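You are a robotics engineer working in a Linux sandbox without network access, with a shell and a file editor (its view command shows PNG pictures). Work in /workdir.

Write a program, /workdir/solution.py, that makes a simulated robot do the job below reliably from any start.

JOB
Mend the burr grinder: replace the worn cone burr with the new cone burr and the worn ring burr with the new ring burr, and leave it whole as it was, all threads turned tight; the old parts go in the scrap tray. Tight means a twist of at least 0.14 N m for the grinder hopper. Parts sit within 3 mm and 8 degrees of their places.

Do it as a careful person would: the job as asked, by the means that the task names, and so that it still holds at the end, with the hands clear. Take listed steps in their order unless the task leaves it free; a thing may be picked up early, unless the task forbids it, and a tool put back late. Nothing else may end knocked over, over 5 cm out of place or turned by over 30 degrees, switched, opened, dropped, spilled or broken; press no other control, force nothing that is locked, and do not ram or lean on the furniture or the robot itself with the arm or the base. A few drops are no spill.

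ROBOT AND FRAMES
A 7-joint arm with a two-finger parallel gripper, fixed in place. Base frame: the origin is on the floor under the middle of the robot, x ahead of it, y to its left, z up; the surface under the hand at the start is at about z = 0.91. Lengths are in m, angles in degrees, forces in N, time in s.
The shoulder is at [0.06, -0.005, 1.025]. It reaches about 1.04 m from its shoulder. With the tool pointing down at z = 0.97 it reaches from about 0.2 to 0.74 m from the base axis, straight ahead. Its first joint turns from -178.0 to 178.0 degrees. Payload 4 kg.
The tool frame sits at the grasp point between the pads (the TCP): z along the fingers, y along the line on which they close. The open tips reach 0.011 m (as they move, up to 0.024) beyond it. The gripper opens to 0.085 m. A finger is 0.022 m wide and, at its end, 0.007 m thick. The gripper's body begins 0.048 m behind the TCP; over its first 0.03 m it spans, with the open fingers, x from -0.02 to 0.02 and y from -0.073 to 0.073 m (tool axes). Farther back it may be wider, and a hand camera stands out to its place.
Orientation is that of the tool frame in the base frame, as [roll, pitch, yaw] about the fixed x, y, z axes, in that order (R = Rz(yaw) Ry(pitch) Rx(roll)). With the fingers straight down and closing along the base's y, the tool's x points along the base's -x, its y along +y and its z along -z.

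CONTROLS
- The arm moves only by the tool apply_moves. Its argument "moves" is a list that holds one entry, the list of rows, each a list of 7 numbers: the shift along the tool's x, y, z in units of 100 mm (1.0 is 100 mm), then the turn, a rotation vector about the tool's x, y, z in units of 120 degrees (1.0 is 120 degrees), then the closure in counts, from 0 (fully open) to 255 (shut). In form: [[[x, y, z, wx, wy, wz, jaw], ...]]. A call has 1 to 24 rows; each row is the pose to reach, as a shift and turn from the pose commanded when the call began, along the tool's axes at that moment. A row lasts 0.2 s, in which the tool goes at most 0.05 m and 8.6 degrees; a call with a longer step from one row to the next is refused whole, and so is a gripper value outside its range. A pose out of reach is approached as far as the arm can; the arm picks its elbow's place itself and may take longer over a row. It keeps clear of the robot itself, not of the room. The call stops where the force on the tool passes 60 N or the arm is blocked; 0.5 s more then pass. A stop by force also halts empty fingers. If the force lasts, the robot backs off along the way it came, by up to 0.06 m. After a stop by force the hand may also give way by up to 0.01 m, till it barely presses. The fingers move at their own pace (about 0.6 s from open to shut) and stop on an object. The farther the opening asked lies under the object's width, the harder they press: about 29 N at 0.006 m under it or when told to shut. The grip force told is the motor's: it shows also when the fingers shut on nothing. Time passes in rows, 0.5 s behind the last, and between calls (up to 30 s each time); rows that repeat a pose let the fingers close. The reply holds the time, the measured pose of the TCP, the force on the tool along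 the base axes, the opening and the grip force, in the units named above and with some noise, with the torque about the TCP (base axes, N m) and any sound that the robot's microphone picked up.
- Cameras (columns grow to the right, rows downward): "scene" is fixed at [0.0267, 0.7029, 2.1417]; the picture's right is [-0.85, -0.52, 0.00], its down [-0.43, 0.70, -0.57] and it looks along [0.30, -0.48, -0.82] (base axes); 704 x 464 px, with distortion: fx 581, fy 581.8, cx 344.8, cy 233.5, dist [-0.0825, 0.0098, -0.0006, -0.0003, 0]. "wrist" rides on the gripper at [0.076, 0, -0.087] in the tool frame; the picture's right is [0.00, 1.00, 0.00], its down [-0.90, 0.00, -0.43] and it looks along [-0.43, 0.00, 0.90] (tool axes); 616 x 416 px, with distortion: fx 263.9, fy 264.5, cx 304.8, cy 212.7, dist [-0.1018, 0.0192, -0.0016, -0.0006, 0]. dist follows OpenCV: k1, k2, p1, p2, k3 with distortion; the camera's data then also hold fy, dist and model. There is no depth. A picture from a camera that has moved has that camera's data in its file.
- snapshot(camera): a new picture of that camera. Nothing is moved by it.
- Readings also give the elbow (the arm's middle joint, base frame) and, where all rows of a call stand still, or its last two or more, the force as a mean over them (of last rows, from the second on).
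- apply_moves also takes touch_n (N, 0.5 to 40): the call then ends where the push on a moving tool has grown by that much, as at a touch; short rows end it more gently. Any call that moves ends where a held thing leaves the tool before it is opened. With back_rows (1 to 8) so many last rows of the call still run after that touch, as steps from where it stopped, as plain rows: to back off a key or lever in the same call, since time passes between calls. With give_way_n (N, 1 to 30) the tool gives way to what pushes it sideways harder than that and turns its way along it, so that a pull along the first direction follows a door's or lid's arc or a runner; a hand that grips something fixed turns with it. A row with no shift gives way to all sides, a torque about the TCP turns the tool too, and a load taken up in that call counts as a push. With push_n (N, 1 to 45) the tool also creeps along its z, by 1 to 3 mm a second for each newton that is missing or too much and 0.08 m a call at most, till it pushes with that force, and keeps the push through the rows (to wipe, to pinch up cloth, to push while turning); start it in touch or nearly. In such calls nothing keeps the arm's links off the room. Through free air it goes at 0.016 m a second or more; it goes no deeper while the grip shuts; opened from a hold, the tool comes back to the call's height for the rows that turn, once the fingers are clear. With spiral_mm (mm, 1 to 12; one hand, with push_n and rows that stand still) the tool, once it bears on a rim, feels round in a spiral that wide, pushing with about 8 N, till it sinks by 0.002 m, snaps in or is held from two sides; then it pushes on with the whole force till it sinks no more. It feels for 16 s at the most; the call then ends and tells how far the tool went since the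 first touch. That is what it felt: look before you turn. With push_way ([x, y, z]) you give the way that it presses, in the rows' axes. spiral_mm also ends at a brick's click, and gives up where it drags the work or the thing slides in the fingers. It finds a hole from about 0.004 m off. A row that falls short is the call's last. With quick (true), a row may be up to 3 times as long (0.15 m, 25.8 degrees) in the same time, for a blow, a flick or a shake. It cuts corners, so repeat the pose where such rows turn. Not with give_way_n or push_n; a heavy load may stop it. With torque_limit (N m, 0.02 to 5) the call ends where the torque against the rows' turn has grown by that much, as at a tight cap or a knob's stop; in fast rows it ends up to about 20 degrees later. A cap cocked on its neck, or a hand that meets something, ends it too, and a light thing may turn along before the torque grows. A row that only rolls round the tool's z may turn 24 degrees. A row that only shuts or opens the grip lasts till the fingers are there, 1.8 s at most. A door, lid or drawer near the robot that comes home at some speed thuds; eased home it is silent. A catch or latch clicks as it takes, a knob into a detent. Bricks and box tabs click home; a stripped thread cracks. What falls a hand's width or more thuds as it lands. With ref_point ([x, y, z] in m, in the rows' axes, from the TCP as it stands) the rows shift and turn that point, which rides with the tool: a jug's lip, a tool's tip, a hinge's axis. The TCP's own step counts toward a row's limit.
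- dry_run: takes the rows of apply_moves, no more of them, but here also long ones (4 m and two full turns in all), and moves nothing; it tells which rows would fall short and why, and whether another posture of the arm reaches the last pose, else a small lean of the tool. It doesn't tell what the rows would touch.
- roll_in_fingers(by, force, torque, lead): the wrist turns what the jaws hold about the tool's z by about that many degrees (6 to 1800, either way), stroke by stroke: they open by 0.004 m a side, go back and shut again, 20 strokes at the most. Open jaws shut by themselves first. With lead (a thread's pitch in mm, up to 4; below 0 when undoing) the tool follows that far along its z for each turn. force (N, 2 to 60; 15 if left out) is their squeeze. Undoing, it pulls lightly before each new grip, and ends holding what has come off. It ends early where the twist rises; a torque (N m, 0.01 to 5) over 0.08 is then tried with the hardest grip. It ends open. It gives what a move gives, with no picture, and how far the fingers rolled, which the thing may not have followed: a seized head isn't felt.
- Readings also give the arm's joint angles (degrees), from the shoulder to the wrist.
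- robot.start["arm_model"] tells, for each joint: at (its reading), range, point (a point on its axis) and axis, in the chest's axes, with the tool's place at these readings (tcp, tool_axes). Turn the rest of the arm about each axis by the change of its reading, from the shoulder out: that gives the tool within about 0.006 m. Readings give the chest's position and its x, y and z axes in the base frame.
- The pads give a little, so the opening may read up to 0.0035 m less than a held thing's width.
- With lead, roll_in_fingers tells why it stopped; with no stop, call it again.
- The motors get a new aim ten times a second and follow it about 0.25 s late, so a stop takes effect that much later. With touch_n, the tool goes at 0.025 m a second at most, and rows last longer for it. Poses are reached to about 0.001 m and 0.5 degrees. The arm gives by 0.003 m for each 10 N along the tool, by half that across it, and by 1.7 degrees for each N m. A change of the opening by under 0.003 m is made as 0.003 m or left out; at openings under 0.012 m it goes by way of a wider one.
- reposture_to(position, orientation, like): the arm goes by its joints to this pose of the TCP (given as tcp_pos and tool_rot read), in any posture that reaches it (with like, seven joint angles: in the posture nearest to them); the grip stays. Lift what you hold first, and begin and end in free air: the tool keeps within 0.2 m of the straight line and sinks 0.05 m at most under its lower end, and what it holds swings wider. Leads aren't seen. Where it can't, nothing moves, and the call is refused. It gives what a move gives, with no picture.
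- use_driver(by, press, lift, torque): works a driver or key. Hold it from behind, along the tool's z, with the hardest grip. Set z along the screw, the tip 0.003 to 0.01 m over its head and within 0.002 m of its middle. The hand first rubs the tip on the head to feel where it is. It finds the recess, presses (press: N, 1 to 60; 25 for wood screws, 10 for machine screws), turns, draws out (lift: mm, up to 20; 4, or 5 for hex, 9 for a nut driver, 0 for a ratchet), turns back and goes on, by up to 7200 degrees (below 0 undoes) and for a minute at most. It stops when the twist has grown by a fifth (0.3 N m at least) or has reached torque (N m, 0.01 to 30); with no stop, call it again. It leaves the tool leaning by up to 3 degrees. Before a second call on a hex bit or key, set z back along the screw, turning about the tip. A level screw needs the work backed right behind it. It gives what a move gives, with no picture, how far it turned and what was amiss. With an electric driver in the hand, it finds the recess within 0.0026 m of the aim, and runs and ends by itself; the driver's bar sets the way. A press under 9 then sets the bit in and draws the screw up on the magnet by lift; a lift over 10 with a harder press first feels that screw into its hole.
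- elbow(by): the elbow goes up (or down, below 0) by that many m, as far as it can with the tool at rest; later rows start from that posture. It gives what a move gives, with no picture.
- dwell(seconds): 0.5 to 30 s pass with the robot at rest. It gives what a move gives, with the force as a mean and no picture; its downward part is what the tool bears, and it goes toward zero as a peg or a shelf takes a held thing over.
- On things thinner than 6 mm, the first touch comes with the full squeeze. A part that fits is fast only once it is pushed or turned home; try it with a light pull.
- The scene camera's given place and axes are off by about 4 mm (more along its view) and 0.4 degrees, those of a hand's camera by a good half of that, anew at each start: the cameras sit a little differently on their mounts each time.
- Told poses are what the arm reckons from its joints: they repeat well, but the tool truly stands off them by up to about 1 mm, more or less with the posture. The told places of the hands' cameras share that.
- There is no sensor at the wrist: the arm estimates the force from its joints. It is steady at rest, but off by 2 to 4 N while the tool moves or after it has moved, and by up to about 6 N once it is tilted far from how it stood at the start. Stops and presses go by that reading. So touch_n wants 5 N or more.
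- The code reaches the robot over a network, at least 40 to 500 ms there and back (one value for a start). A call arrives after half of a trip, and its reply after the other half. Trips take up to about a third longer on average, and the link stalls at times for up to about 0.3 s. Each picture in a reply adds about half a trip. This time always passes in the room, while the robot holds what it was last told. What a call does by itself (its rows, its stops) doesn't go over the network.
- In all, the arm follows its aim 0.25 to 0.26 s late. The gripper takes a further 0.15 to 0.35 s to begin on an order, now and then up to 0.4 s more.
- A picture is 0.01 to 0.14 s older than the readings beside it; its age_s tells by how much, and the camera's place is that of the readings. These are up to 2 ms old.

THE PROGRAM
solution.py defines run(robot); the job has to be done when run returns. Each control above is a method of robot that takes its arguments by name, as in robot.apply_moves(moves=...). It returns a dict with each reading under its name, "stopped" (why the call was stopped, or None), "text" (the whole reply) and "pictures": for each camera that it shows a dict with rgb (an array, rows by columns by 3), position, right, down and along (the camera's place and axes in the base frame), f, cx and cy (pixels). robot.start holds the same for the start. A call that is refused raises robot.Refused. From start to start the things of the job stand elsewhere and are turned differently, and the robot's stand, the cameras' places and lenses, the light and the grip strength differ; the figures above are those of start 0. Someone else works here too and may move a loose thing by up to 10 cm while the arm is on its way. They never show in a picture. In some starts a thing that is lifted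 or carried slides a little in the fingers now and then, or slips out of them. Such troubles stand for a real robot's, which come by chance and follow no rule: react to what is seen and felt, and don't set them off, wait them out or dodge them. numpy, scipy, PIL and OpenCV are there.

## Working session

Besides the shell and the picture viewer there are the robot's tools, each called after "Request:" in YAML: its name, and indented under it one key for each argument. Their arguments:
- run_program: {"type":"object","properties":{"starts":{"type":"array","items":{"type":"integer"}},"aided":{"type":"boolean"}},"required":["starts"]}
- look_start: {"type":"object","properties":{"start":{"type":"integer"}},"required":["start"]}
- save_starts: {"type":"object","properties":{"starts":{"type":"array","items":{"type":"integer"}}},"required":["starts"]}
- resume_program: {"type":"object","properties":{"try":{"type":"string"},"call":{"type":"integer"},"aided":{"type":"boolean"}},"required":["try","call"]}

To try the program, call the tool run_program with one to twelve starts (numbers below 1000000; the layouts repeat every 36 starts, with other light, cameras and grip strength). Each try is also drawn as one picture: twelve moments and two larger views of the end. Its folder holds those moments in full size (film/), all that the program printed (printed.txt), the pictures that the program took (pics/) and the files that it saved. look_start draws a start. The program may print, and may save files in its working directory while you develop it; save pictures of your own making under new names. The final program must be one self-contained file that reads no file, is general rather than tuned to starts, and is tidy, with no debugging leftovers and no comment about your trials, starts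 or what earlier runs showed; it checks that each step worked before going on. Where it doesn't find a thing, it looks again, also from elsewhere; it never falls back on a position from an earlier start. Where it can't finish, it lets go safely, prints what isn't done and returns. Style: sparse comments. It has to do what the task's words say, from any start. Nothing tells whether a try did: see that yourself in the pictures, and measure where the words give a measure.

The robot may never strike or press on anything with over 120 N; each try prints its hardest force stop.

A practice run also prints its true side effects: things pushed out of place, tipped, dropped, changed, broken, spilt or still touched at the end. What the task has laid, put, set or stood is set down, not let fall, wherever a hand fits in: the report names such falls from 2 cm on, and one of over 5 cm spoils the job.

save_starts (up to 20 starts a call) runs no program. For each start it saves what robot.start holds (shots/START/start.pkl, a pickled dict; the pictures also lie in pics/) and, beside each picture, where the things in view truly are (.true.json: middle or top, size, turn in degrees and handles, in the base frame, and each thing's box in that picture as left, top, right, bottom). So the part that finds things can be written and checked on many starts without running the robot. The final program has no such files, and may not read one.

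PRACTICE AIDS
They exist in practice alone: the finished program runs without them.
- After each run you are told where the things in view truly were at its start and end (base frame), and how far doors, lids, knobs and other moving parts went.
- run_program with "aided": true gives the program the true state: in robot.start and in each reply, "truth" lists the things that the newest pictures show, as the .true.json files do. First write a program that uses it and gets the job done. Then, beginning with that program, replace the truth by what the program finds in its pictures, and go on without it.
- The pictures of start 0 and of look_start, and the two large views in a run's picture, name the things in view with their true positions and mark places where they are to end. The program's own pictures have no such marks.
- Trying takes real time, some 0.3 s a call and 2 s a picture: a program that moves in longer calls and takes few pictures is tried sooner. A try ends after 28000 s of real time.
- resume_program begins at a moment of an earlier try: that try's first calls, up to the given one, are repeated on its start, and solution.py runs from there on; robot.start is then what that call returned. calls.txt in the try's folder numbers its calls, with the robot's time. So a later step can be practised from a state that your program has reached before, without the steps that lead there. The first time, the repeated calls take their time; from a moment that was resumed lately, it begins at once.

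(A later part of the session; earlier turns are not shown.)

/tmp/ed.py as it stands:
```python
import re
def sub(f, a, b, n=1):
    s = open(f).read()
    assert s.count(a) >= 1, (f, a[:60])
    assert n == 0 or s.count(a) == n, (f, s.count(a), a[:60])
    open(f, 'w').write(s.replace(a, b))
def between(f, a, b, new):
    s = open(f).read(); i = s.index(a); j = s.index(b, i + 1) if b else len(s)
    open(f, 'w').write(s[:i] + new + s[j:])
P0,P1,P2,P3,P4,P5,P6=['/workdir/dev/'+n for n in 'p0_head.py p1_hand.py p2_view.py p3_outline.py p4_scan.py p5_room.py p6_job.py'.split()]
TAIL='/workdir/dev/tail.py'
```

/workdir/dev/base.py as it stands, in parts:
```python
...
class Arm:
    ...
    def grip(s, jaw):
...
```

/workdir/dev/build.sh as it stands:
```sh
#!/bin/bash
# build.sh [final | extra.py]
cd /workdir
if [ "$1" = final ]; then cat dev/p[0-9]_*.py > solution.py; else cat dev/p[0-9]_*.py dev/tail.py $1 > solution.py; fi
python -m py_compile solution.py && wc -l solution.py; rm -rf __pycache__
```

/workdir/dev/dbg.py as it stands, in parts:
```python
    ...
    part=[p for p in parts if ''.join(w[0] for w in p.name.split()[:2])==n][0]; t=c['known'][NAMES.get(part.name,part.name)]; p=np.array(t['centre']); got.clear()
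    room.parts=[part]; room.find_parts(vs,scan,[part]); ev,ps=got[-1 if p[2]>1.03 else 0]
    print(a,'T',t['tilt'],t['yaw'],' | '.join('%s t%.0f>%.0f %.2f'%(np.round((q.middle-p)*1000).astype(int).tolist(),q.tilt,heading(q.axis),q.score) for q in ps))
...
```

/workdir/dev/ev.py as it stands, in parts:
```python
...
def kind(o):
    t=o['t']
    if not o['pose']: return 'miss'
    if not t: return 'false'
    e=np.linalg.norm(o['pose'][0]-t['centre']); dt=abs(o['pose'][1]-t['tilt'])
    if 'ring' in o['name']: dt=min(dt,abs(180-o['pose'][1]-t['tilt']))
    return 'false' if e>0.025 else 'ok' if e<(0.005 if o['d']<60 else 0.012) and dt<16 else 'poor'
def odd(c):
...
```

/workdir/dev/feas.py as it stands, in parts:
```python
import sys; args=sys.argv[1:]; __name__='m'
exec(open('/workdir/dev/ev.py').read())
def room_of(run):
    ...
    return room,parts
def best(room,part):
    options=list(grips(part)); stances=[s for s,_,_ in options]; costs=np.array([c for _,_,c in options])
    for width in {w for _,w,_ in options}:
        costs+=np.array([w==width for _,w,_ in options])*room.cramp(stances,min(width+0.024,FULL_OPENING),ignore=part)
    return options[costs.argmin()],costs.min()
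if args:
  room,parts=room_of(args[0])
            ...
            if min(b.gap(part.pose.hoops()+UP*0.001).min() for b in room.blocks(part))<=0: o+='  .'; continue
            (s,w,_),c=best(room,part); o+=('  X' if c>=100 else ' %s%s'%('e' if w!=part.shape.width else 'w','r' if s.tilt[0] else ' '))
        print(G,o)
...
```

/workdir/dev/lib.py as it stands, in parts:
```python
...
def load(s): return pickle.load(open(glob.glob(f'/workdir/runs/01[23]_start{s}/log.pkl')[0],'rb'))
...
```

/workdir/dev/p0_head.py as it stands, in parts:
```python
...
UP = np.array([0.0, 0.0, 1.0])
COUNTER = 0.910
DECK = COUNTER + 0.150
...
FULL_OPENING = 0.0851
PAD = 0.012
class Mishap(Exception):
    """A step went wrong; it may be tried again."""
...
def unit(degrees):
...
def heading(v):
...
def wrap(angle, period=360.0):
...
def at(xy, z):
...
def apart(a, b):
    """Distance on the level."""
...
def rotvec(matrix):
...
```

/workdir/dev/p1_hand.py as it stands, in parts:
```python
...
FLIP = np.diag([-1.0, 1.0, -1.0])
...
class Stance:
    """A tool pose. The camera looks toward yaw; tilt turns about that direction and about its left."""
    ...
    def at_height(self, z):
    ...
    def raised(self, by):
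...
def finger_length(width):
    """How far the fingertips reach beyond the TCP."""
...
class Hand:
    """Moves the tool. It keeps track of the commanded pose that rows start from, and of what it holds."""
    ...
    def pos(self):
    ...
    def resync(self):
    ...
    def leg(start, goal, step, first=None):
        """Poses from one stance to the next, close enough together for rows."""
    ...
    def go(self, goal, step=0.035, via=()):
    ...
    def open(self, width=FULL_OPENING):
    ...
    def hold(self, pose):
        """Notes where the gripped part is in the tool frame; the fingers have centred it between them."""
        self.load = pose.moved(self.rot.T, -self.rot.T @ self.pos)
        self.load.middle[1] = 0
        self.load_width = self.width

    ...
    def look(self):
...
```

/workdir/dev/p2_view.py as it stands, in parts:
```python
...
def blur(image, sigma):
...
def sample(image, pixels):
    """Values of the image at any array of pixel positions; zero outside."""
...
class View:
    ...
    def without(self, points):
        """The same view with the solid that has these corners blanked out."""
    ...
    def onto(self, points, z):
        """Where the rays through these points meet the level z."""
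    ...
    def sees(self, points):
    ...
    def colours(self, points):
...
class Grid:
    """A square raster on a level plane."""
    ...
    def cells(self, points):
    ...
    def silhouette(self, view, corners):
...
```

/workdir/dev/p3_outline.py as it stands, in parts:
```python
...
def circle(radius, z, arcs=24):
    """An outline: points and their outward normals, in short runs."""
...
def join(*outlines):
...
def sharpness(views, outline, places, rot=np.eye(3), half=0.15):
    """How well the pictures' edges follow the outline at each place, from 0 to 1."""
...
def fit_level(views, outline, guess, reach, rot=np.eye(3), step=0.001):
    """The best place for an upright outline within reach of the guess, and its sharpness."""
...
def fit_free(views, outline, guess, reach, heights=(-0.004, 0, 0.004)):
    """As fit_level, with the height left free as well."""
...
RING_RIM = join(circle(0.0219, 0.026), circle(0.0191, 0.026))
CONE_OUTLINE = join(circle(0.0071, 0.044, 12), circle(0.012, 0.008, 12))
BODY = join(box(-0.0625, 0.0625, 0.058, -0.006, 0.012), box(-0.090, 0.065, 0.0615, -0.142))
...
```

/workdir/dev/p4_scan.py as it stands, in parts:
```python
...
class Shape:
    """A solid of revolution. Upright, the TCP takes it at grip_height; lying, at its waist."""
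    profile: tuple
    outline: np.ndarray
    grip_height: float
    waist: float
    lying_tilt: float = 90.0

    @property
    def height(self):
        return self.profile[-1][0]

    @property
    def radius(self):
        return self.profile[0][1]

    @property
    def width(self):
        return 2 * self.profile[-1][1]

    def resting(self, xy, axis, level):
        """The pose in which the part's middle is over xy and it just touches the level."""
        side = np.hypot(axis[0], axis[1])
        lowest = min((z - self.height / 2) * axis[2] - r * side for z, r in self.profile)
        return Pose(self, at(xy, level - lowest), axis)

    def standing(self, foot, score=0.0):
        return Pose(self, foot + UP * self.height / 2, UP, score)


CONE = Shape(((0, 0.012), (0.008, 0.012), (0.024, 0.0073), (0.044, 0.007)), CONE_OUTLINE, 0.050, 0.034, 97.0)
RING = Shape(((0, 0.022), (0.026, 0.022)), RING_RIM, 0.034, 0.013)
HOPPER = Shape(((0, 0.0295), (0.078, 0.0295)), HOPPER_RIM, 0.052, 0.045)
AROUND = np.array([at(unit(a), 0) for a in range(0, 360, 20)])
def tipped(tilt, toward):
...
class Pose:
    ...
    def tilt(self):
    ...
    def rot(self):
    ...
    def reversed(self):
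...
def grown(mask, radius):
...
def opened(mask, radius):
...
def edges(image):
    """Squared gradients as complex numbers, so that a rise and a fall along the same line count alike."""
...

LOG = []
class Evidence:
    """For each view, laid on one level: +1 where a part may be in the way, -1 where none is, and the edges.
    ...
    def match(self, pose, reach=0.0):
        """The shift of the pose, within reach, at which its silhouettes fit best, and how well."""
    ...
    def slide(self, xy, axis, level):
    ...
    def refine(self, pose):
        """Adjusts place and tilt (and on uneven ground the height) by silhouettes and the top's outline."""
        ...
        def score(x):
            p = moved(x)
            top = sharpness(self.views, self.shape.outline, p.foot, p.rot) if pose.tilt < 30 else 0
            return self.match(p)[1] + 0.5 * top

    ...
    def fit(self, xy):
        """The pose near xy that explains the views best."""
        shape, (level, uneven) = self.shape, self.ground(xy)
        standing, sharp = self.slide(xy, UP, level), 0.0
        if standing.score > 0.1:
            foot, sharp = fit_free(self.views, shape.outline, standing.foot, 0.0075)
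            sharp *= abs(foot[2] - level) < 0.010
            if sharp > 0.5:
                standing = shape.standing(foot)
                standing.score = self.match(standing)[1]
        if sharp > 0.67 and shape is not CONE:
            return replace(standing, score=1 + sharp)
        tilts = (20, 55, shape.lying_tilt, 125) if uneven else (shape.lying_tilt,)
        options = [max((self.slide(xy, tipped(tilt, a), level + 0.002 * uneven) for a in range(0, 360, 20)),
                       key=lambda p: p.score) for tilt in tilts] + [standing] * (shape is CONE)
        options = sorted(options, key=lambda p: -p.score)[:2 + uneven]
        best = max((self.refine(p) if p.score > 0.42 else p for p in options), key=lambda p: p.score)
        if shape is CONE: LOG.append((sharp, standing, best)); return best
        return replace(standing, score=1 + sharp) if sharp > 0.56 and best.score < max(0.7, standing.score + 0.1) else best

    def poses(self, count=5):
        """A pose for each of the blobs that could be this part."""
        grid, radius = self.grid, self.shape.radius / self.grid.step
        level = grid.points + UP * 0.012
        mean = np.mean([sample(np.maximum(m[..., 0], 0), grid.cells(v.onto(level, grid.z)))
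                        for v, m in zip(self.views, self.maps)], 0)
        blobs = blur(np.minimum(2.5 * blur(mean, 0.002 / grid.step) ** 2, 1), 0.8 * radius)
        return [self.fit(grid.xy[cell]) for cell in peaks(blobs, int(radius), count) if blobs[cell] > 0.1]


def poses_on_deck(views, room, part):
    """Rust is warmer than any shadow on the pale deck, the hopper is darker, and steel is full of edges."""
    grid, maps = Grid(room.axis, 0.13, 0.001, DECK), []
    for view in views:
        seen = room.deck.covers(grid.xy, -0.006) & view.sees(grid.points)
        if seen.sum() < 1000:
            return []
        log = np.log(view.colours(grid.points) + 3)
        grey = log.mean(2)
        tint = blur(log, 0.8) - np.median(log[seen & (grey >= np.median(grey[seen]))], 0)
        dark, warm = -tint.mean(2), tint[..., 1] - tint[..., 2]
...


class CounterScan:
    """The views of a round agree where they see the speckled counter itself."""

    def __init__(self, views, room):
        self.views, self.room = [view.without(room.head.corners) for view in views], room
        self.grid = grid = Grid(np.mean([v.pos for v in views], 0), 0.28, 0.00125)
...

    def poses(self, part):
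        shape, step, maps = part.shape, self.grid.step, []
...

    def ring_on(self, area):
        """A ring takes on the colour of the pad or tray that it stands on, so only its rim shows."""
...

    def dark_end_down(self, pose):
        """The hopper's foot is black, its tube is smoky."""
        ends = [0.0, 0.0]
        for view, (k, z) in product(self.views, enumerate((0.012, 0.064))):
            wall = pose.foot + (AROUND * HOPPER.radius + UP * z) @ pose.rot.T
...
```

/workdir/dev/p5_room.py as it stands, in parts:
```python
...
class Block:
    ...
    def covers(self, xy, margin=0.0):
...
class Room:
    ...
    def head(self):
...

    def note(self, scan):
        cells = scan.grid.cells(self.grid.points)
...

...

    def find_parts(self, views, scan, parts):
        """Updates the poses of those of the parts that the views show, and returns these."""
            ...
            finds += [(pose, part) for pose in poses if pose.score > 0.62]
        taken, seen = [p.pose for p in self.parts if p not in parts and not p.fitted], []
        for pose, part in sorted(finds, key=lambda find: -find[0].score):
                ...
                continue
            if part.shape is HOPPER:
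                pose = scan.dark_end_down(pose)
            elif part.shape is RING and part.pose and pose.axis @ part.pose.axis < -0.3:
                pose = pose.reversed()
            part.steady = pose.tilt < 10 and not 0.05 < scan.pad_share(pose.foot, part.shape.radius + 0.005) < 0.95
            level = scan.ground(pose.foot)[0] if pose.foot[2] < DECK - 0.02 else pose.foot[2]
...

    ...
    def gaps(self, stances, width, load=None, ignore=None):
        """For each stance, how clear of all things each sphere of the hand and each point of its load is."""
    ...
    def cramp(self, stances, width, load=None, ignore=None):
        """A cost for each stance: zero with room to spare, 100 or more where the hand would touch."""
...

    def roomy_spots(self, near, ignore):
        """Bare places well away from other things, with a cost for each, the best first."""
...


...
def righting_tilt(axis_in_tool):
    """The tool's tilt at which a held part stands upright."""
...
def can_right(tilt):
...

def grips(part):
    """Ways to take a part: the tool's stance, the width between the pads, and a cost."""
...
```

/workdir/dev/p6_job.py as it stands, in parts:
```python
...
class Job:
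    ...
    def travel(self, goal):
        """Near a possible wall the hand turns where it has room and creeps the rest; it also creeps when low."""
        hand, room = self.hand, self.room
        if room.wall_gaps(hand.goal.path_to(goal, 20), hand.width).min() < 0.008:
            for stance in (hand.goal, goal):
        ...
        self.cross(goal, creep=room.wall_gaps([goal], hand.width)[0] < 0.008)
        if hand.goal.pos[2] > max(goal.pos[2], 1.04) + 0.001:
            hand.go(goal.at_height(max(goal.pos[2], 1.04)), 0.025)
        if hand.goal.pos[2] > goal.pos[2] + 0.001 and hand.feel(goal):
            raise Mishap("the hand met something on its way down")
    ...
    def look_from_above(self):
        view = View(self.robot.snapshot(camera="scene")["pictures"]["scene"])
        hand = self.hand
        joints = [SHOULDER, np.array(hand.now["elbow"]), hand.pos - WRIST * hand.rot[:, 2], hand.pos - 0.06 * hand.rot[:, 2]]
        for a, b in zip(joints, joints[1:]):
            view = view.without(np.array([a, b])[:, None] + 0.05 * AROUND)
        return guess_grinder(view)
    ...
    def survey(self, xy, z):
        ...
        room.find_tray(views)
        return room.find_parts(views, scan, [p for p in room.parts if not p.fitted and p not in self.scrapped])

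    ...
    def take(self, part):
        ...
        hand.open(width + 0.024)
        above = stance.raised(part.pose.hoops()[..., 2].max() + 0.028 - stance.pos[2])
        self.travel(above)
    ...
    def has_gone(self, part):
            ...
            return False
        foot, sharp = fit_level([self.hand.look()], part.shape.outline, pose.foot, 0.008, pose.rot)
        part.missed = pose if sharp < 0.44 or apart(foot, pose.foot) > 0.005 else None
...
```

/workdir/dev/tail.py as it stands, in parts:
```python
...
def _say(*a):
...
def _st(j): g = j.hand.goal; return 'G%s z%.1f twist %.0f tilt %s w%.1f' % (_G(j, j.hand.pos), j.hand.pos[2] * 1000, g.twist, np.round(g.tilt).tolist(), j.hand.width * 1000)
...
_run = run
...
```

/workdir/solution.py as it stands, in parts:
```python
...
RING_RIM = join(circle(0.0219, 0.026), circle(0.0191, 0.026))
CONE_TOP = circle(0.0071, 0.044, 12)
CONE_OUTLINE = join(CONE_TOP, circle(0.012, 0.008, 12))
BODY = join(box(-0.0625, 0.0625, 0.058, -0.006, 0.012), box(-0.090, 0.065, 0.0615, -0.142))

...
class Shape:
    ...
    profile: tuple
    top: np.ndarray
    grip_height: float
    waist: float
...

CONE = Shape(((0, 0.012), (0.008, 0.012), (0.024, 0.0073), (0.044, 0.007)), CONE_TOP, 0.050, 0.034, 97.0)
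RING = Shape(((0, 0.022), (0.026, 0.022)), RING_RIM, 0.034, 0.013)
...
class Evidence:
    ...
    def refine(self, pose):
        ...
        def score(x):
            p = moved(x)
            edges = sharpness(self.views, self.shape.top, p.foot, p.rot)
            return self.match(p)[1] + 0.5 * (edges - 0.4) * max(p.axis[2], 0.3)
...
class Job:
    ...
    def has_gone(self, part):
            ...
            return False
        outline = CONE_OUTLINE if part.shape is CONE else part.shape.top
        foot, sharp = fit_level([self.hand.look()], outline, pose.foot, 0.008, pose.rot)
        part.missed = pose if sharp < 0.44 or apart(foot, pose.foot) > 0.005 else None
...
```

```bash
cd /workdir && cat > /tmp/e.py <<'E'
exec(open('/tmp/ed.py').read())
between(P4,'        standing, sharp = self.slide(xy, UP, level), 0.0','    def poses(self, count','''        standing, sharp = self.slide(xy, UP, level), 0.0
        if shape is not CONE and standing.score > 0.1:
            foot, sharp = fit_free(self.views, shape.top, standing.foot, 0.0075)
            standing, sharp = shape.standing(foot, 1 + sharp), sharp * (abs(foot[2] - level) < 0.010)
        if sharp > 0.67:
            return standing
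        tilts = (20, 55, shape.lying_tilt, 125) if uneven else (shape.lying_tilt,)
        options = [max((self.slide(xy, tipped(tilt, a), level + 0.002 * uneven) for a in range(0, 360, 20)),
                       key=lambda p: p.score) for tilt in tilts] + [standing] * (shape is CONE)
        options = sorted(options, key=lambda p: -p.score)[:2 + uneven]
        best = max((self.refine(p) if p.score > 0.42 else p for p in options), key=lambda p: p.score)
        return standing if sharp > 0.56 and best.score < max(0.7, self.match(standing)[1] + 0.1) else best

''')
sub(P4,'LOG = []\n','')
sub(P4,'    outline: np.ndarray\n','    top: np.ndarray\n')
sub(P4,'(0.044, 0.007)), CONE_OUTLINE,','(0.044, 0.007)), CONE_TOP,')
sub(P4,'self.shape.outline','self.shape.top')
sub(P3,'CONE_OUTLINE = join(circle(0.0071, 0.044, 12), circle(0.012, 0.008, 12))','''CONE_TOP = circle(0.0071, 0.044, 12)
CONE_OUTLINE = join(CONE_TOP, circle(0.012, 0.008, 12))
RING_BORES = circle(0.0191, 0.026), circle(0.0155, 0)''')
sub(P6,'''        foot, sharp = fit_level([self.hand.look()], part.shape.outline,''','''        outline = CONE_OUTLINE if part.shape is CONE else part.shape.top
        foot, sharp = fit_level([self.hand.look()], outline,''')
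between(P4,'def poses_on_deck','class CounterScan','')
sub(P4,'        self.views, self.room = [view.without(room.head.corners) for view in views], room','        self.room, self.whole_views, self.views = room, views, [view.without(room.head.corners) for view in views]')
between(P4,'    def poses(self, part):','    def ring_on(','''    def evidence(self, part):
        """The maps for one part: without what has another colour or is too large."""
        shape, step, maps = part.shape, self.grid.step, []
        widest, longest = 1.3 * shape.radius + 0.008, 1.9 * (shape.height + shape.radius) + 0.024
        for evidence, rust, backdrop in zip(self.maps, self.rust, self.backdrops):
            solid = np.where(evidence == 0, 1, evidence)
            if part.worn:
                solid = evidence = rust
            else:
                rusty = opened(rust > 0, 0.003 / step)
                solid, evidence = np.where(backdrop | rusty, -1, solid), np.where(rusty, -1, evidence * ~backdrop)
            solid = blur(solid, 0.0025 / step) > 0
            bulky = grown(opened(solid, widest / step), 0.45 * widest / step)
            _, labels, boxes, _ = cv2.connectedComponentsWithStats(np.uint8(opened(solid, 0.004 / step) & ~bulky))
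            bulky |= (labels > 0) & (np.hypot(boxes[:, 2], boxes[:, 3]) > longest / step)[labels]
            maps.append(np.float32(np.where(bulky & (evidence > 0), 0, evidence)))
        return maps

    def poses(self, part):
        maps, deck = self.evidence(part), self.room.deck
        found = Evidence(self.views, self.grid, maps, part.shape, self.ground).poses()
        if part.shape is RING:
            found += self.ring_on(self.tray if part.worn else self.pad)
        found = [pose for pose in found if not deck.covers(pose.middle, -0.005)]
        if apart(self.grid.xy.mean((0, 1)), deck.middle) < 0.08:
            found += [pose for pose in self.poses_on_deck(part, maps) if deck.covers(pose.middle)]
        return found

    def poses_on_deck(self, part, below):
        """Rust is warmer than any shadow on the pale deck, the hopper is darker, and steel is full of edges."""
        room, maps = self.room, []
        grid = Grid(room.axis, 0.13, 0.001, DECK)
        seat = np.vstack([at(room.axis, DECK + z) + 0.028 * AROUND for z in (0, 0.010)])
        for view, beyond in zip(self.whole_views, below):
            seen = room.deck.covers(grid.xy, -0.005) & view.sees(grid.points)
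            if seen.sum() < 1000:
                return []
            log = np.log(view.colours(grid.points) + 3)
            grey = log.mean(2)
            tint = blur(log, 0.8) - np.median(log[seen & (grey >= np.median(grey[seen]))], 0)
            dark, warm = -tint.mean(2), tint[..., 1] - tint[..., 2]
            odd = warm + 0.1 * dark if part.worn else dark - 2 * np.maximum(warm, 0)
            evidence = np.clip((odd - 0.33) / 0.08, -1, 1)
            if not part.worn and part.shape is not HOPPER:
                evidence = np.where(opened(np.abs(edges(log)) < 0.01, 4), -1, 1 - 0.6 * grid.silhouette(view, seat))
            maps.append(np.where(seen, evidence, sample(beyond, self.grid.cells(view.onto(grid.points, COUNTER)))))
        return Evidence(self.whole_views, grid, maps, part.shape, lambda xy: (DECK, True)).poses(4)

''')
sub(P4,'''    def dark_end_down(''','''    def wide_end_up(self, pose):
        """The ring's bore narrows toward its foot."""
        def fit(p):
            facing = [p.axis @ (v.pos - p.middle) / np.linalg.norm(v.pos - p.middle) for v in self.whole_views]
            return sum(abs(f) * sharpness([v], RING_BORES[f < 0], p.foot, p.rot) for v, f in zip(self.whole_views, facing))
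        return max(pose, pose.reversed(), key=fit)

    def dark_end_down(''')
sub(P4,'product(self.views, enumerate((0.012','product(self.whole_views, enumerate((0.012')
between(P5,'    @property\n    def seat_hoops','    def note(','')
between(P5,'    def find_parts(','        taken, seen','''    def find_parts(self, scan, parts):
        """Updates the poses of those of the parts that the scan shows, and returns these."""
        finds = [(pose, part) for part in parts for pose in scan.poses(part) if pose.score > 0.62]
''')
sub(P5,'''            if part.shape is HOPPER:
                pose = scan.dark_end_down(pose)
            elif part.shape is RING and part.pose and pose.axis @ part.pose.axis < -0.3:
                pose = pose.reversed()
''','''            if part.shape is not CONE:
                pose = scan.wide_end_up(pose) if part.shape is RING else scan.dark_end_down(pose)
''')
sub(P4,'RING_BORES[f < 0]','RING_BORES[int(f < 0)]')
sub(P6,'find_parts(views, scan,','find_parts(scan,')
sub('/workdir/dev/ev.py','find_parts(vs,scan,','find_parts(scan,')
sub('/workdir/dev/ev.py',"    if 'ring' in o['name']: dt=min(dt,abs(180-o['pose'][1]-t['tilt']))\n","")
sub('/workdir/dev/dbg.py','find_parts(vs,scan,','find_parts(scan,')
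# grips
between(P5,'def grips(part):',None,'''def grip_options(part):
    """Point, yaw, pitch, width between the pads and cost. Askew, the closing fingers turn a lying part their way."""
    pose, shape = part.pose, part.shape
    if pose.tilt < 40 or pose.tilt > 140:
        up = pose if pose.tilt < 90 else pose.reversed()
        point = up.foot + up.axis * (shape.grip_height - PAD)
        pitches = (-30,) if pose.tilt > 90 and not part.worn else (0, -15, -30)
        return [(point, yaw, pitch, shape.width, abs(pitch) / 8 + 10 * abs(unit(yaw + 90) @ pose.axis[:2]))
                for yaw, pitch in product(range(0, 360, 10), pitches)]
    point, back = pose.foot + pose.axis * shape.waist, heading(pose.axis)
    options = [(point, back + side + skew, pitch, shape.width, abs(pitch) / 30 + abs(skew) / 2)
               for side, skew, pitch in product((0, 180), (0, -25, 25), (-42, -32, -22, 0, 20, 56))]
    if shape is not HOPPER:
        options += [(pose.middle, back + side + skew, pitch, shape.height, 12 + abs(skew) / 2)
                    for side, skew, pitch in product((90, 270), (0, -15, 15), (-40, -25, 0, 30))]
    return options


def grips(part):
    """Ways to take a part: the tool's stance, the width between the pads, and a cost."""
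    pose = part.pose
    for point, yaw, pitch, width, cost in grip_options(part):
        stance = Stance.facing(point, yaw, (0, pitch))
        stance = replace(stance, pos=point - PAD * stance.rot[:, 2])
        tips = stance.pos + np.array([(x, 0, finger_length(width)) for x in (-0.011, 0.011)]) @ stance.rot.T
        stance = stance.raised(max(0, pose.bottom + 0.0015 - tips[:, 2].min()))
        if not part.worn and pose.tilt < 140 and not can_right(righting_tilt(stance.rot.T @ pose.axis)):
            cost += 8
        cost += 12 * sum(apart(old.pos, stance.pos) < 0.02 and abs(wrap(old.yaw - stance.yaw)) < 35
                         and old.tilt == stance.tilt for old in part.failed_grips)
        if 12 < stance.twist < 348:
            yield stance, width, cost + abs(stance.lean) / 3 + abs(stance.twist - 180) * (0.002 + abs(pitch) / 4000)
''')
sub(P5,'''    def roomy_spots(''','''    def best_grip(self, part):
        """The stance, the width between the pads and the opening with which to take the part."""
        options = []
        for (width, same), spare in product(groupby(grips(part), key=lambda grip: grip[1]), (0.024, 0.013)):
            pass

    def roomy_spots(''')
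between(P5,'    def best_grip(','    def roomy_spots(','''    def best_grip(self, part):
        """Cost, stance, width between the pads and opening of the best way to take the part."""
        ways, options = list(grips(part)), []
        for width, spare in product({way[1] for way in ways}, (0.024, 0.013)):
            stances, costs = zip(*((stance, cost) for stance, w, cost in ways if w == width))
            opening = min(width + spare, FULL_OPENING)
            costs = costs + self.cramp(stances, opening, ignore=part) + 15 * (spare < 0.02)
            options.append((costs.min(), stances[costs.argmin()], width, opening))
        return min(options, key=lambda option: option[0])

''')
between(P6,'        hand, room = self.hand, self.room\n        options = list(grips(part))','        above = stance','''        hand = self.hand
        _, stance, width, opening = self.room.best_grip(part)
        hand.open(opening)
''')
between(P6,'        if hand.goal.pos[2] > max(goal.pos[2], 1.04)','        if hand.goal.pos[2] > goal.pos[2] + 0.001 and','''        low = goal.at_height(max(goal.pos[2], 1.04))
        if hand.goal.pos[2] > low.pos[2] + 0.001 and room.gaps([low], hand.width, hand.load, self.held).min() > 0.003:
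            hand.go(low, 0.025)
''')
sub(P1,'''        self.load.middle[1] = 0
''','''        axis = self.load.axis * ([1, 0, 1] if abs(self.load.axis[1]) < 0.7 else [0, 1, 0])
        self.load.middle[1], self.load.axis = 0, axis / np.linalg.norm(axis)
''')
sub(P1,'the fingers have centred it between them','the fingers have centred and aligned it')
f='/workdir/dev/feas.py'
between(f,'def best(','if args:','')
sub(f,'(s,w,_),c=best(room,part)','c,s,w,op=room.best_grip(part)')
sub(f,"'r' if s.tilt[0] else ' '","'n' if op<w+0.02 else ' '")
E
python /tmp/e.py; export OMP_NUM_THREADS=1 OPENBLAS_NUM_THREADS=1; python dev/feas.py 024_start31 | head -22;  time python dev/ev.py hard
```

```text
new cone burr 97
(0, 0.076)  e   .  .  .  .  . e   .  .  .  .  .
(0, 0.086)  e  w   . w   . w  e  e  w  w  w  e 
(0, 0.1)  e  w  w  w  w  w  w  e  w  w  w  w 
(0, 0.12)  w  w  w  w  w  w  w  w  w  w  w  w 
(-0.105, 0)   .  .  . e   .  .  .  .  . e   .  .
(-0.115, 0.03)   X  X e  wn w   . w   . w  e  wn  X
(-0.075, 0)   .  .  .  X  .  .  .  .  .  X  .  .
(0, -0.086)  e  e  w  w  w  e  e  w   . w   . w 
(0.085, 0.02)   .  .  .  X  X  .  .  .  X  X  .  .
(0.09, -0.1)   .  .  X wn  .  .  .  . w   X  X  .
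new ring burr 90
(0, 0.076)   .  .  . w   .  .  .  .  . w   .  .
(0, 0.086)  e  e  w  w  w  e  e  e  w  w  w  e 
(0, 0.1)  e  w  w  w  w  w  e  e  w  w  w  w 
(0, 0.12)  w  w  w  w  w  w  w  w  w  w  w  w 
(-0.105, 0)  w   .  .  .  .  . w   .  .  .  .  .
(-0.115, 0.03)  w  w  w  w  w  w  w  w  w  w  w  w 
(-0.075, 0)   .  .  .  .  .  .  .  .  .  .  .  .
(0, -0.086)  e  e  w  w  w  e  e  e  w  w  w  e 
(0.085, 0.02)   X  .  .  X  .  .  X  .  .  X  .  .
(0.09, -0.1)   X  X  .  X  .  X  X  X  .  X  .  X
0 60 {'ok': 42, 'poor': 2}
60 120 {'ok': 28, 'poor': 2, 'miss': 2, 'false': 1}
120 200 {}
200 9999 {}
66 cases; time 2.8
poor 022_19:30 new cone d108 z1170 G[-198, 143] T13 -> err [8, -1, 1] tilt 30>-179 sc 0.76
miss 022_20:158 new cone d113 z1170 G[-85, 76] T126
poor 024_25:199 new cone d41 z1170 G[-50, 51] T0 -> err [4, -5, 3] tilt 17>140 sc 0.67
false 024_30:227 new cone d79 z1170 G[-12, 79] T98 -> err [19, -206, 13] tilt 61>-91 sc 0.63
poor 024_31:74 worn ring d35 z1170 G[49, -84] T180 -> err [-2, 4, 0] tilt 0>0 sc 1.72
miss 024_31:206 new cone d86 z1170 G[8, 87] T98
poor 024_31:421 worn ring d109 z1170 G[9, -184] T180 -> err [0, 0, 0] tilt 0>0 sc 1.75
real	1m21.624s
user	2m38.237s
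sys	0m3.419s
```

```bash
cd /workdir && cat > dev/x_drop.py <<'E'
# practice only: lets parts go on the way to exercise the recovery
def experiment(robot):
    rng = np.random.default_rng(int(abs(sum(robot.start['joint angles'])) * 1000 + robot.start['pictures']['scene']['rgb'].sum()) + _SEED)
    left = dict(_DROPS); jobs = []; plan = {}
    init = Job.__init__
    def init2(self, r): init(self, r); jobs.append(self)
    Job.__init__ = init2
    go = Hand.go
    def go2(hand, goal, step=0.035, via=()):
        j = jobs[0]
        if hand.load and left.get(j.held.name) and plan.get('armed'):
            lift = not len(via) and goal.pos[2] > hand.pos[2] + 0.02 and apart(goal.pos, hand.pos) < 0.003
            if lift and rng.random() < 0.25 or len(via) > 1:
                way = [*via, goal]; ends = [hand.stance] + way
                poses = sum([hand.leg(a, b, step) for a, b in zip(ends, ends[1:])], [])
                k = len(poses) - 1 if lift else int(len(poses) * rng.random() ** _BIAS) - 1; k = max(k, 0); poses = poses[:k + 4]
                if len(poses) <= 24:
                    left[j.held.name] -= 1; plan['armed'] = False
                    jaw = int(255 * (1 - min(hand.width + 0.012, 0.085) / 0.0851))
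                    rows = [[*map(float, hand.aim_rot.T @ (p - hand.aim_pos) * 10), *map(float, rotvec(hand.aim_rot.T @ r) / 120), 255 if i < k else jaw] for i, (p, r) in enumerate(poses)]
                    hand.now = robot.apply_moves(moves=[rows]); hand.resync(); hand.load = None; hand.jaw = jaw
                    robot.dwell(seconds=2)
                    _say('!! DROP', j.held.name, _st(j))
                    raise Mishap('dropped on purpose')
        return go(hand, goal, step, via)
    Hand.go = go2
    def arm(name, when=lambda *a: True):
        f = getattr(Job, name)
        def g(self, *a):
            plan['armed'] = when(self, *a)
            try: return f(self, *a)
            finally: plan['armed'] = False
        setattr(Job, name, g)
    arm('onto_seat'); arm('scrap'); arm('take_off_hopper', lambda j: left.get('hopper', 0) > 1)
    find = Job.find; plan['flip'] = rng.random() < _FLIP
    def find2(self, part):
        r = find(self, part)
        if part is self.ring and plan['flip'] and part.pose.tilt < 10:
            plan['flip'] = False; part.pose, part.steady = part.pose.reversed(), False; _say('!! FLIP')
        return r
    Job.find = find2
    for n in _SKIP: setattr(Job, n, lambda self, *a: None)
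    _run(robot)
E
cat > /tmp/x.py <<'E'
_SEED, _BIAS, _FLIP, _SKIP = 1, 0.6, 0.4, ['fit_hopper']
_DROPS = {'new cone burr': 2, 'new ring burr': 2}
E
cat dev/x_drop.py /tmp/x.py > /tmp/xx.py; dev/build.sh /tmp/xx.py
```

```text
1850 solution.py
```

Request:
run_program:
  starts: [1,3,5,7,10,14,27,29,30,33]
  aided: true

```text
start 1: the program ran to its end; ended at 813 s after 367 calls; force stops 0; side effects: none; picture: runs/025_start1/film.png
truly, at the start (base frame, m): new cone burr middle [0.333, 0.17, 0.934], turned -159.0 degrees; new ring burr middle [0.482, 0.133, 0.926], turned 124.0 degrees; grinder hopper middle [0.45, 0.0, 1.099], turned -90.0 degrees; worn cone burr middle [0.45, 0.0, 1.082], turned -90.0 degrees; worn ring burr middle [0.45, 0.0, 1.073], turned -90.0 degrees; scrap tray top [0.376, -0.171, 0.914], turned -100.0 degrees; burr grinder middle [0.438, 0.0, 0.994], turned -90.0 degrees; grinder leaflet middle [0.645, -0.062, 1.043], turned -85.0 degrees; spares pad middle [0.425, 0.187, 0.912], turned -106.0 degrees; scrap tray middle [0.376, -0.171, 0.924], turned -100.0 degrees
truly, at the end (base frame, m): new cone burr middle [0.45, 0.0, 1.082], turned -90.0 degrees; new ring burr middle [0.29, 0.135, 0.923], turned 137.0 degrees; grinder hopper middle [0.234, 0.246, 0.949], turned 84.0 degrees; worn ring burr middle [0.383, -0.142, 0.927], turned -173.0 degrees; burr grinder middle [0.438, 0.0, 0.994], turned -90.0 degrees; spares pad middle [0.425, 0.187, 0.912], turned -106.0 degrees; scrap tray middle [0.376, -0.171, 0.924], turned -100.0 degrees
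truly, parts that move: tap spout turns from 0 (shut) to 60 (open) degrees: 0 at the start, 0 to 0 on the way, 0 at the end; tap lever turns from 0 (shut) to 40 (open) degrees: 0 at the start, 0 to 0 on the way, 0 at the end
Stopped because the arm has no smooth way there. Not done: fit the new ring burr; screw on the hopper.
367 calls !! DROP new cone burr G[-97.9, 305.5] z1014.7 twist 184 tilt [0, 0] w25.9|!! Mishap in cross: dropped on purpose|!! DROP new cone burr G[-94.7, 304.7] z1015.1 twist 184 tilt [0, 0] w25.9|!! Mishap in cross: dropped on purpose|!! MOVED grinder leaflet [0.645, -0.062, 1.043] -85.0 -> [0.65, -0.064, 1.043] -86.0|!! SOUND thud|!! DROP new ring burr G[39.7, 58.1] z1128.8 twist 182 tilt [0, 0] w55.9|!! Mishap in cross: dropped on purpose|!! SOUND thud|!! DROP new ring burr G[45.7, 62.0] z1139.0 twist 185 tilt [0, 0] w56.4|!! Mishap in cross: dropped on purpose|!! MOVED grinder leaflet [0.651, -0.064

start 3: the program ran to its end; ended at 1012 s after 450 calls; force stops 0; side effects: none; picture: runs/025_start3/film.png
truly, at the start (base frame, m): new cone burr middle [0.387, 0.207, 0.932], turned 44.0 degrees; new ring burr middle [0.499, 0.385, 0.923], turned -135.0 degrees; grinder hopper middle [0.55, 0.1, 1.099], turned -90.0 degrees; scrap tray top [0.506, -0.104, 0.914], turned -76.0 degrees; scrap tray middle [0.506, -0.104, 0.924], turned -76.0 degrees; burr grinder middle [0.538, 0.1, 0.994], turned -90.0 degrees; grinder leaflet middle [0.756, -0.016, 1.043], turned -94.0 degrees
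truly, at the end (base frame, m): new ring burr middle [0.426, 0.4, 0.932], turned -63.0 degrees; grinder hopper middle [0.354, 0.09, 0.949], turned 36.0 degrees; worn cone burr middle [0.515, -0.132, 0.936], turned 4.0 degrees; worn ring burr middle [0.499, -0.072, 0.927], turned -170.0 degrees; scrap tray top [0.506, -0.104, 0.914], turned -76.0 degrees; spares pad middle [0.48, 0.302, 0.912], turned -90.0 degrees; burr grinder middle [0.538, 0.1, 0.994], turned -90.0 degrees; tap spout middle [0.75, 0.704, 1.182], turned to 0.0 degrees (shut 0.0, open 60.0)
truly, parts that move: tap spout turns from 0 (shut) to 60 (open) degrees: 0 at the start, 0 to 0 on the way, 0 at the end; tap lever turns from 0 (shut) to 40 (open) degrees: 0 at the start, 0 to 0 on the way, 0 at the end
Stopped because the new ring burr is not in sight. Not done: fit the new ring burr; screw on the hopper.
450 calls !! DROP new cone burr G[-165.1, 105.4] z1014.8 twist 178 tilt [0, 0] w26.0|!! Mishap in cross: dropped on purpose|!! SOUND thud|!! DROP new cone burr G[-15.5, 15.0] z1155.2 twist 177 tilt [0, 0] w25.7|!! Mishap in cross: dropped on purpose|!! MOVED spares pad [0.48, 0.3, 0.912] -90.0 -> [0.48, 0.302, 0.912] -90.0|!! Mishap in take: the new cone burr is no longer where it was seen|!! FLIP|!! Lost in find: the new ring burr is not in sight|!! Lost in find: the new ring burr is not in sight

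start 5: the program ran to its end; ended at 792 s after 320 calls; force stops 0; side effects: none; picture: runs/025_start5/film.png
truly, at the start (base frame, m): new cone burr middle [0.584, 0.17, 0.932], turned -156.0 degrees; new ring burr middle [0.681, 0.254, 0.923], turned -118.0 degrees; grinder hopper middle [0.6, 0.05, 1.099], turned -90.0 degrees; scrap tray top [0.503, -0.149, 0.914], turned -105.0 degrees; burr grinder middle [0.588, 0.05, 0.994], turned -90.0 degrees; scrap tray middle [0.503, -0.149, 0.924], turned -105.0 degrees; spares pad middle [0.53, 0.25, 0.912], turned -90.0 degrees
truly, at the end (base frame, m): new cone burr middle [0.6, 0.015, 1.074], turned 150.0 degrees; new ring burr middle [0.681, 0.254, 0.923], turned -118.0 degrees; grinder hopper middle [0.403, 0.053, 0.949], turned 33.0 degrees; worn cone burr middle [0.495, -0.18, 0.936], turned -22.0 degrees; worn ring burr middle [0.512, -0.12, 0.927], turned 145.0 degrees; scrap tray top [0.503, -0.149, 0.914], turned -105.0 degrees; spares pad middle [0.53, 0.25, 0.912], turned -90.0 degrees; burr grinder middle [0.588, 0.05, 0.994], turned -90.0 degrees
truly, parts that move: tap spout turns from 0 (shut) to 60 (open) degrees: 0 at the start, 0 to 0 on the way, 0 at the end; tap lever turns from 0 (shut) to 40 (open) degrees: 0 at the start, 0 to 0 on the way, 0 at the end
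Stopped because the new cone burr is not in sight. Not done: fit the new cone burr; fit the new ring burr; screw on the hopper.
320 calls !! Mishap in take: the new cone burr is no longer where it was seen|!! DROP new cone burr G[-0.2, 0.2] z1155.3 twist 222 tilt [0, 0] w25.9|!! Mishap in cross: dropped on purpose|!! Lost in find: the new cone burr is not in sight|!! Lost in find: the new cone burr is not in sight

start 7: the program ran to its end; ended at 1247 s after 481 calls; force stops 0; side effects: none; picture: runs/025_start7/film.png
truly, at the start (base frame, m): new cone burr middle [0.292, 0.247, 0.935], turned 108.0 degrees; new ring burr middle [0.469, 0.334, 0.923], turned -35.0 degrees; grinder hopper middle [0.45, 0.1, 1.099], turned -90.0 degrees; scrap tray top [0.439, -0.111, 0.914], turned -88.0 degrees; scrap tray middle [0.439, -0.111, 0.924], turned -88.0 degrees; burr grinder middle [0.438, 0.1, 0.994], turned -90.0 degrees; grinder leaflet middle [0.649, 0.155, 1.043], turned -86.0 degrees
truly, at the end (base frame, m): new cone burr middle [0.45, 0.1, 1.082], turned -149.0 degrees; new ring burr middle [0.479, 0.262, 0.923], turned 143.0 degrees; grinder hopper middle [0.437, 0.234, 0.949], turned 67.0 degrees; worn cone burr middle [0.441, -0.143, 0.936], turned -2.0 degrees; worn ring burr middle [0.437, -0.081, 0.927], turned 168.0 degrees; scrap tray top [0.439, -0.111, 0.914], turned -88.0 degrees; scrap tray middle [0.439, -0.111, 0.924], turned -88.0 degrees; burr grinder middle [0.437, 0.1, 0.994], turned -90.0 degrees
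truly, parts that move: tap spout turns from 0 (shut) to 60 (open) degrees: 0 at the start, 0 to 0 on the way, 0 at the end; tap lever turns from 0 (shut) to 40 (open) degrees: 0 at the start, 0 to 0 on the way, 0 at the end
Stopped because the new ring burr is not in sight. Not done: fit the new ring burr; screw on the hopper.
481 calls !! Mishap in cross: a part slipped out of the fingers|!! SOUND thud|!! DROP new cone burr G[-65.8, 65.0] z1135.1 twist 178 tilt [0, 0] w25.6|!! Mishap in cross: dropped on purpose|!! DROP new cone burr G[-96.8, 85.2] z1055.3 twist 148 tilt [0, 0] w25.6|!! Mishap in cross: dropped on purpose|!! Mishap in take: the new ring burr is no longer where it was seen|!! MOVED grinder leaflet [0.649, 0.155, 1.043] -86.0 -> [0.651, 0.155, 1.043] -86.0|!! DROP new ring burr G[33.1, 111.7] z1119.4 twist 176 tilt [0, 0] w55.9|!! Mishap in cross: dropped on purpose|!! Lost in find: the new ring burr is not in

start 10: the program ran to its end; ended at 709 s after 296 calls; force stops 0; side effects: none; picture: runs/025_start10/film.png
truly, at the start (base frame, m): new cone burr middle [0.464, 0.237, 0.936], turned -145.0 degrees; new ring burr middle [0.608, 0.24, 0.923], turned -13.0 degrees; grinder hopper middle [0.55, 0.1, 1.099], turned -90.0 degrees; scrap tray top [0.538, -0.059, 0.914], turned -96.0 degrees; burr grinder middle [0.538, 0.1, 0.994], turned -90.0 degrees; scrap tray middle [0.538, -0.059, 0.924], turned -96.0 degrees; spares pad middle [0.462, 0.259, 0.912], turned -118.0 degrees; grinder leaflet middle [0.78, 0.073, 1.043], turned -91.0 degrees
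truly, at the end (base frame, m): new cone burr middle [0.509, 0.121, 0.936], turned 98.0 degrees; new ring burr middle [0.608, 0.24, 0.923], turned -13.0 degrees; grinder hopper middle [0.342, 0.114, 0.949], turned 41.0 degrees; worn cone burr middle [0.536, -0.089, 0.936], turned -11.0 degrees; worn ring burr middle [0.544, -0.028, 0.927], turned 157.0 degrees; scrap tray top [0.538, -0.059, 0.914], turned -96.0 degrees; scrap tray middle [0.538, -0.059, 0.924], turned -96.0 degrees; burr grinder middle [0.538, 0.1, 0.994], turned -90.0 degrees
truly, parts that move: tap spout turns from 0 (shut) to 60 (open) degrees: 0 at the start, 0 to 0 on the way, 0 at the end; tap lever turns from 0 (shut) to 40 (open) degrees: 0 at the start, 0 to 0 on the way, 0 at the end
Stopped because the new cone burr is not in sight. Not done: fit the new cone burr; fit the new ring burr; screw on the hopper.
296 calls !! SOUND thud|!! DROP new cone burr G[-19.5, 43.7] z1148.6 twist 200 tilt [0, 0] w26.0|!! Mishap in cross: dropped on purpose|!! Lost in find: the new cone burr is not in sight|!! Lost in find: the new cone burr is not in sight

start 14: the program ran to its end; ended at 771 s after 318 calls; force stops 0; side effects: none; picture: runs/025_start14/film.png
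truly, at the start (base frame, m): new cone burr middle [0.515, 0.241, 0.932], turned -74.0 degrees; new ring burr middle [0.575, 0.329, 0.923], turned -76.0 degrees; grinder hopper middle [0.45, 0.1, 1.099], turned -90.0 degrees; scrap tray top [0.467, -0.113, 0.914], turned -112.0 degrees; scrap tray middle [0.467, -0.113, 0.924], turned -112.0 degrees; burr grinder middle [0.438, 0.1, 0.994], turned -90.0 degrees; grinder leaflet middle [0.683, 0.046, 1.043], turned -90.0 degrees
truly, at the end (base frame, m): new cone burr middle [0.463, 0.119, 1.092], turned -7.0 degrees; new ring burr middle [0.575, 0.329, 0.923], turned -76.0 degrees; grinder hopper middle [0.259, 0.222, 0.949], turned 60.0 degrees; worn cone burr middle [0.454, -0.142, 0.936], turned -40.0 degrees; worn ring burr middle [0.477, -0.084, 0.927], turned 149.0 degrees; scrap tray top [0.467, -0.113, 0.914], turned -112.0 degrees; spares pad middle [0.38, 0.3, 0.912], turned -90.0 degrees; burr grinder middle [0.438, 0.1, 0.994], turned -90.0 degrees
truly, parts that move: tap lever turns from 0 (shut) to 40 (open) degrees: 0 at the start, 0 to 0 on the way, 0 at the end; tap spout turns from 0 (shut) to 60 (open) degrees: 0 at the start, 0 to 0 on the way, 0 at the end
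Stopped because the new cone burr is not in sight. Not done: fit the new cone burr; fit the new ring burr; screw on the hopper.
318 calls !! DROP new cone burr G[-0.5, 0.7] z1154.7 twist 182 tilt [0, 0] w25.8|!! Mishap in cross: dropped on purpose|!! Lost in find: the new cone burr is not in sight|!! Lost in find: the new cone burr is not in sight

start 27: the program ran to its end; ended at 2084 s after 943 calls; force stops 0; side effects: none; picture: runs/025_start27/film.png
truly, at the start (base frame, m): new cone burr middle [0.244, 0.181, 0.932], turned -29.0 degrees; new ring burr middle [0.527, 0.341, 0.923], turned -139.0 degrees; grinder hopper middle [0.45, 0.1, 1.099], turned -90.0 degrees; scrap tray top [0.415, -0.083, 0.914], turned -70.0 degrees; scrap tray middle [0.415, -0.083, 0.924], turned -70.0 degrees; burr grinder middle [0.438, 0.1, 0.994], turned -90.0 degrees; grinder leaflet middle [0.657, 0.042, 1.043], turned -86.0 degrees
truly, at the end (base frame, m): new cone burr middle [0.284, 0.2, 0.92], turned 42.0 degrees; new ring burr middle [0.527, 0.341, 0.923], turned -139.0 degrees; grinder hopper middle [0.245, 0.305, 0.949], turned 74.0 degrees; worn cone burr middle [0.425, -0.112, 0.936], turned -177.0 degrees; worn ring burr middle [0.403, -0.055, 0.927], turned -170.0 degrees; scrap tray top [0.415, -0.083, 0.914], turned -70.0 degrees; burr grinder middle [0.437, 0.1, 0.994], turned -90.0 degrees; spares pad middle [0.38, 0.3, 0.912], turned -90.0 degrees; scrap tray middle [0.415, -0.083, 0.924], turned -70.0 degrees
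Stopped because the new cone burr does not come to stand straight. Not done: fit the new cone burr; fit the new ring burr; screw on the hopper.
943 calls !! SOUND thud|!! DROP new cone burr G[0.8, -0.6] z1155.3 twist 175 tilt [0, 0] w26.9|!! Mishap in cross: dropped on purpose|!! Mishap in fit_burr: the new cone burr does not come to stand straight|!! Mishap in fit_burr: the new cone burr does not come to stand straight|!! Mishap in fit_burr: the new cone burr does not come to stand straight|!! Mishap in cross: a part slipped out of the fingers|!! Mishap in fit_burr: the new cone burr does not come to stand straight|!! Mishap in fit_burr: the new cone burr does not come to stand straight|!! Mishap in fit_burr: the new cone burr does not come to

start 29: the program ran to its end; ended at 767 s after 325 calls; force stops 0; side effects: none; picture: runs/025_start29/film.png
truly, at the start (base frame, m): new cone burr middle [0.495, 0.232, 0.932], turned -17.0 degrees; new ring burr middle [0.267, 0.107, 0.923], turned -134.0 degrees; grinder hopper middle [0.451, 0.098, 1.099], turned -72.0 degrees; worn cone burr middle [0.451, 0.098, 1.082], turned -91.0 degrees; worn ring burr middle [0.451, 0.099, 1.073], turned -91.0 degrees; scrap tray top [0.414, -0.077, 0.914], turned -110.0 degrees; burr grinder middle [0.438, 0.099, 0.994], turned -91.0 degrees; grinder leaflet middle [0.643, 0.077, 1.043], turned -93.0 degrees; scrap tray middle [0.414, -0.077, 0.924], turned -110.0 degrees; spares pad middle [0.38, 0.3, 0.912], turned -90.0 degrees
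truly, at the end (base frame, m): new ring burr middle [0.267, 0.107, 0.923], turned -134.0 degrees; grinder hopper middle [0.247, 0.246, 0.949], turned 86.0 degrees; worn cone burr middle [0.403, -0.106, 0.936], turned -39.0 degrees; worn ring burr middle [0.426, -0.049, 0.927], turned 151.0 degrees; scrap tray top [0.414, -0.077, 0.914], turned -110.0 degrees; spares pad middle [0.38, 0.3, 0.912], turned -90.0 degrees; burr grinder middle [0.438, 0.099, 0.994], turned -91.0 degrees
truly, parts that move: tap spout turns from 0 (shut) to 60 (open) degrees: 0 at the start, 0 to 0 on the way, 0 at the end; tap lever turns from 0 (shut) to 40 (open) degrees: 0 at the start, 0 to 0 on the way, 0 at the end
Stopped because the new cone burr is not in sight. Not done: fit the new cone burr; fit the new ring burr; screw on the hopper.
325 calls !! DROP new cone burr G[0.1, 0.4] z1154.6 twist 202 tilt [0, 0] w25.5|!! Mishap in cross: dropped on purpose|!! Lost in find: the new cone burr is not in sight|!! Lost in find: the new cone burr is not in sight

start 30: the program ran to its end; ended at 844 s after 338 calls; force stops 0; side effects: none; picture: runs/025_start30/film.png
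truly, at the start (base frame, m): new cone burr middle [0.493, 0.329, 0.932], turned -87.0 degrees; new ring burr middle [0.309, 0.153, 0.923], turned -131.0 degrees; grinder hopper middle [0.45, 0.05, 1.099], turned -90.0 degrees; worn cone burr middle [0.45, 0.05, 1.082], turned -90.0 degrees; worn ring burr middle [0.45, 0.05, 1.073], turned -90.0 degrees; scrap tray top [0.392, -0.118, 0.914], turned -85.0 degrees; burr grinder middle [0.438, 0.05, 0.994], turned -90.0 degrees; grinder leaflet middle [0.669, 0.072, 1.043], turned -85.0 degrees; spares pad middle [0.38, 0.25, 0.912], turned -90.0 degrees; scrap tray middle [0.392, -0.118, 0.924], turned -85.0 degrees
truly, at the end (base frame, m): new cone burr middle [0.466, 0.089, 1.082], turned -37.0 degrees; new ring burr middle [0.309, 0.153, 0.923], turned -131.0 degrees; grinder hopper middle [0.245, 0.27, 0.949], turned 73.0 degrees; worn ring burr middle [0.388, -0.088, 0.927], turned -175.0 degrees; tap spout middle [0.65, 0.654, 1.182], turned to 0.0 degrees (shut 0.0, open 60.0); spares pad middle [0.38, 0.25, 0.912], turned -90.0 degrees; grinder leaflet middle [0.669, 0.072, 1.043], turned -85.0 degrees; burr grinder middle [0.438, 0.05, 0.994], turned -90.0 degrees; tap lever middle [0.728, 0.594, 0.982], turned to 0.0 degrees (shut 0.0, open 40.0)
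truly, parts that move: tap spout turns from 0 (shut) to 60 (open) degrees: 0 at the start, 0 to 0 on the way, 0 at the end; tap lever turns from 0 (shut) to 40 (open) degrees: 0 at the start, 0 to 0 on the way, 0 at the end
Stopped because the new cone burr is not in sight. Not done: fit the new cone burr; fit the new ring burr; screw on the hopper.
338 calls !! DROP new cone burr G[-0.9, 0.2] z1155.0 twist 183 tilt [0, 0] w25.6|!! Mishap in cross: dropped on purpose|!! Lost in find: the new cone burr is not in sight|!! Lost in find: the new cone burr is not in sight

start 33: the program ran to its end; ended at 464 s after 192 calls; force stops 0; side effects: pressed on wallx+ with the arm or base; picture: runs/025_start33/film.png
truly, at the start (base frame, m): new cone burr middle [0.285, 0.157, 0.932], turned -168.0 degrees; new ring burr middle [0.578, 0.173, 0.923], turned 121.0 degrees; grinder hopper middle [0.5, 0.0, 1.099], turned -90.0 degrees; scrap tray top [0.523, -0.169, 0.914], turned -84.0 degrees; burr grinder middle [0.488, 0.0, 0.994], turned -90.0 degrees; spares pad middle [0.43, 0.2, 0.912], turned -90.0 degrees; scrap tray middle [0.523, -0.169, 0.924], turned -84.0 degrees; grinder leaflet middle [0.731, -0.058, 1.043], turned -91.0 degrees
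truly, at the end (base frame, m): new cone burr middle [0.416, 0.306, 0.932], turned 122.0 degrees; new ring burr middle [0.578, 0.173, 0.923], turned 121.0 degrees; grinder hopper middle [0.342, -0.15, 0.949], turned 2.0 degrees; worn cone burr middle [0.526, -0.199, 0.936], turned -173.0 degrees; worn ring burr middle [0.519, -0.138, 0.927], turned -160.0 degrees; scrap tray top [0.523, -0.169, 0.914], turned -84.0 degrees; burr grinder middle [0.487, 0.0, 0.994], turned -90.0 degrees; scrap tray middle [0.523, -0.169, 0.924], turned -84.0 degrees; spares pad middle [0.43, 0.2, 0.912], turned -90.0 degrees; grinder leaflet middle [0.731, -0.058, 1.043], turned -91.0 degrees
Stopped because it found no way there; nothing moved. Not done: fit the new cone burr; fit the new ring burr; screw on the hopper.
192 calls !! DROP new cone burr G[-214.5, 157.7] z1015.3 twist 175 tilt [0, 0] w26.6|!! Mishap in cross: dropped on purpose|!! Mishap in set_aside: the hand met something on its way down|!! Mishap in cross: stopped in row 1: the arm was blocked (upper arm on something outside)|!! Mishap in cross: stopped in row 1: the arm was blocked (upper arm on something outside)|!! Mishap in set_aside: stopped in row 2: the arm was blocked; the commanded pose is now t|!! Mishap in cross: the arm fell short|!! Refused in plain_posture: it found no way there; nothing moved|!! Mishap in cross: the arm fell short|!! Mis
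```

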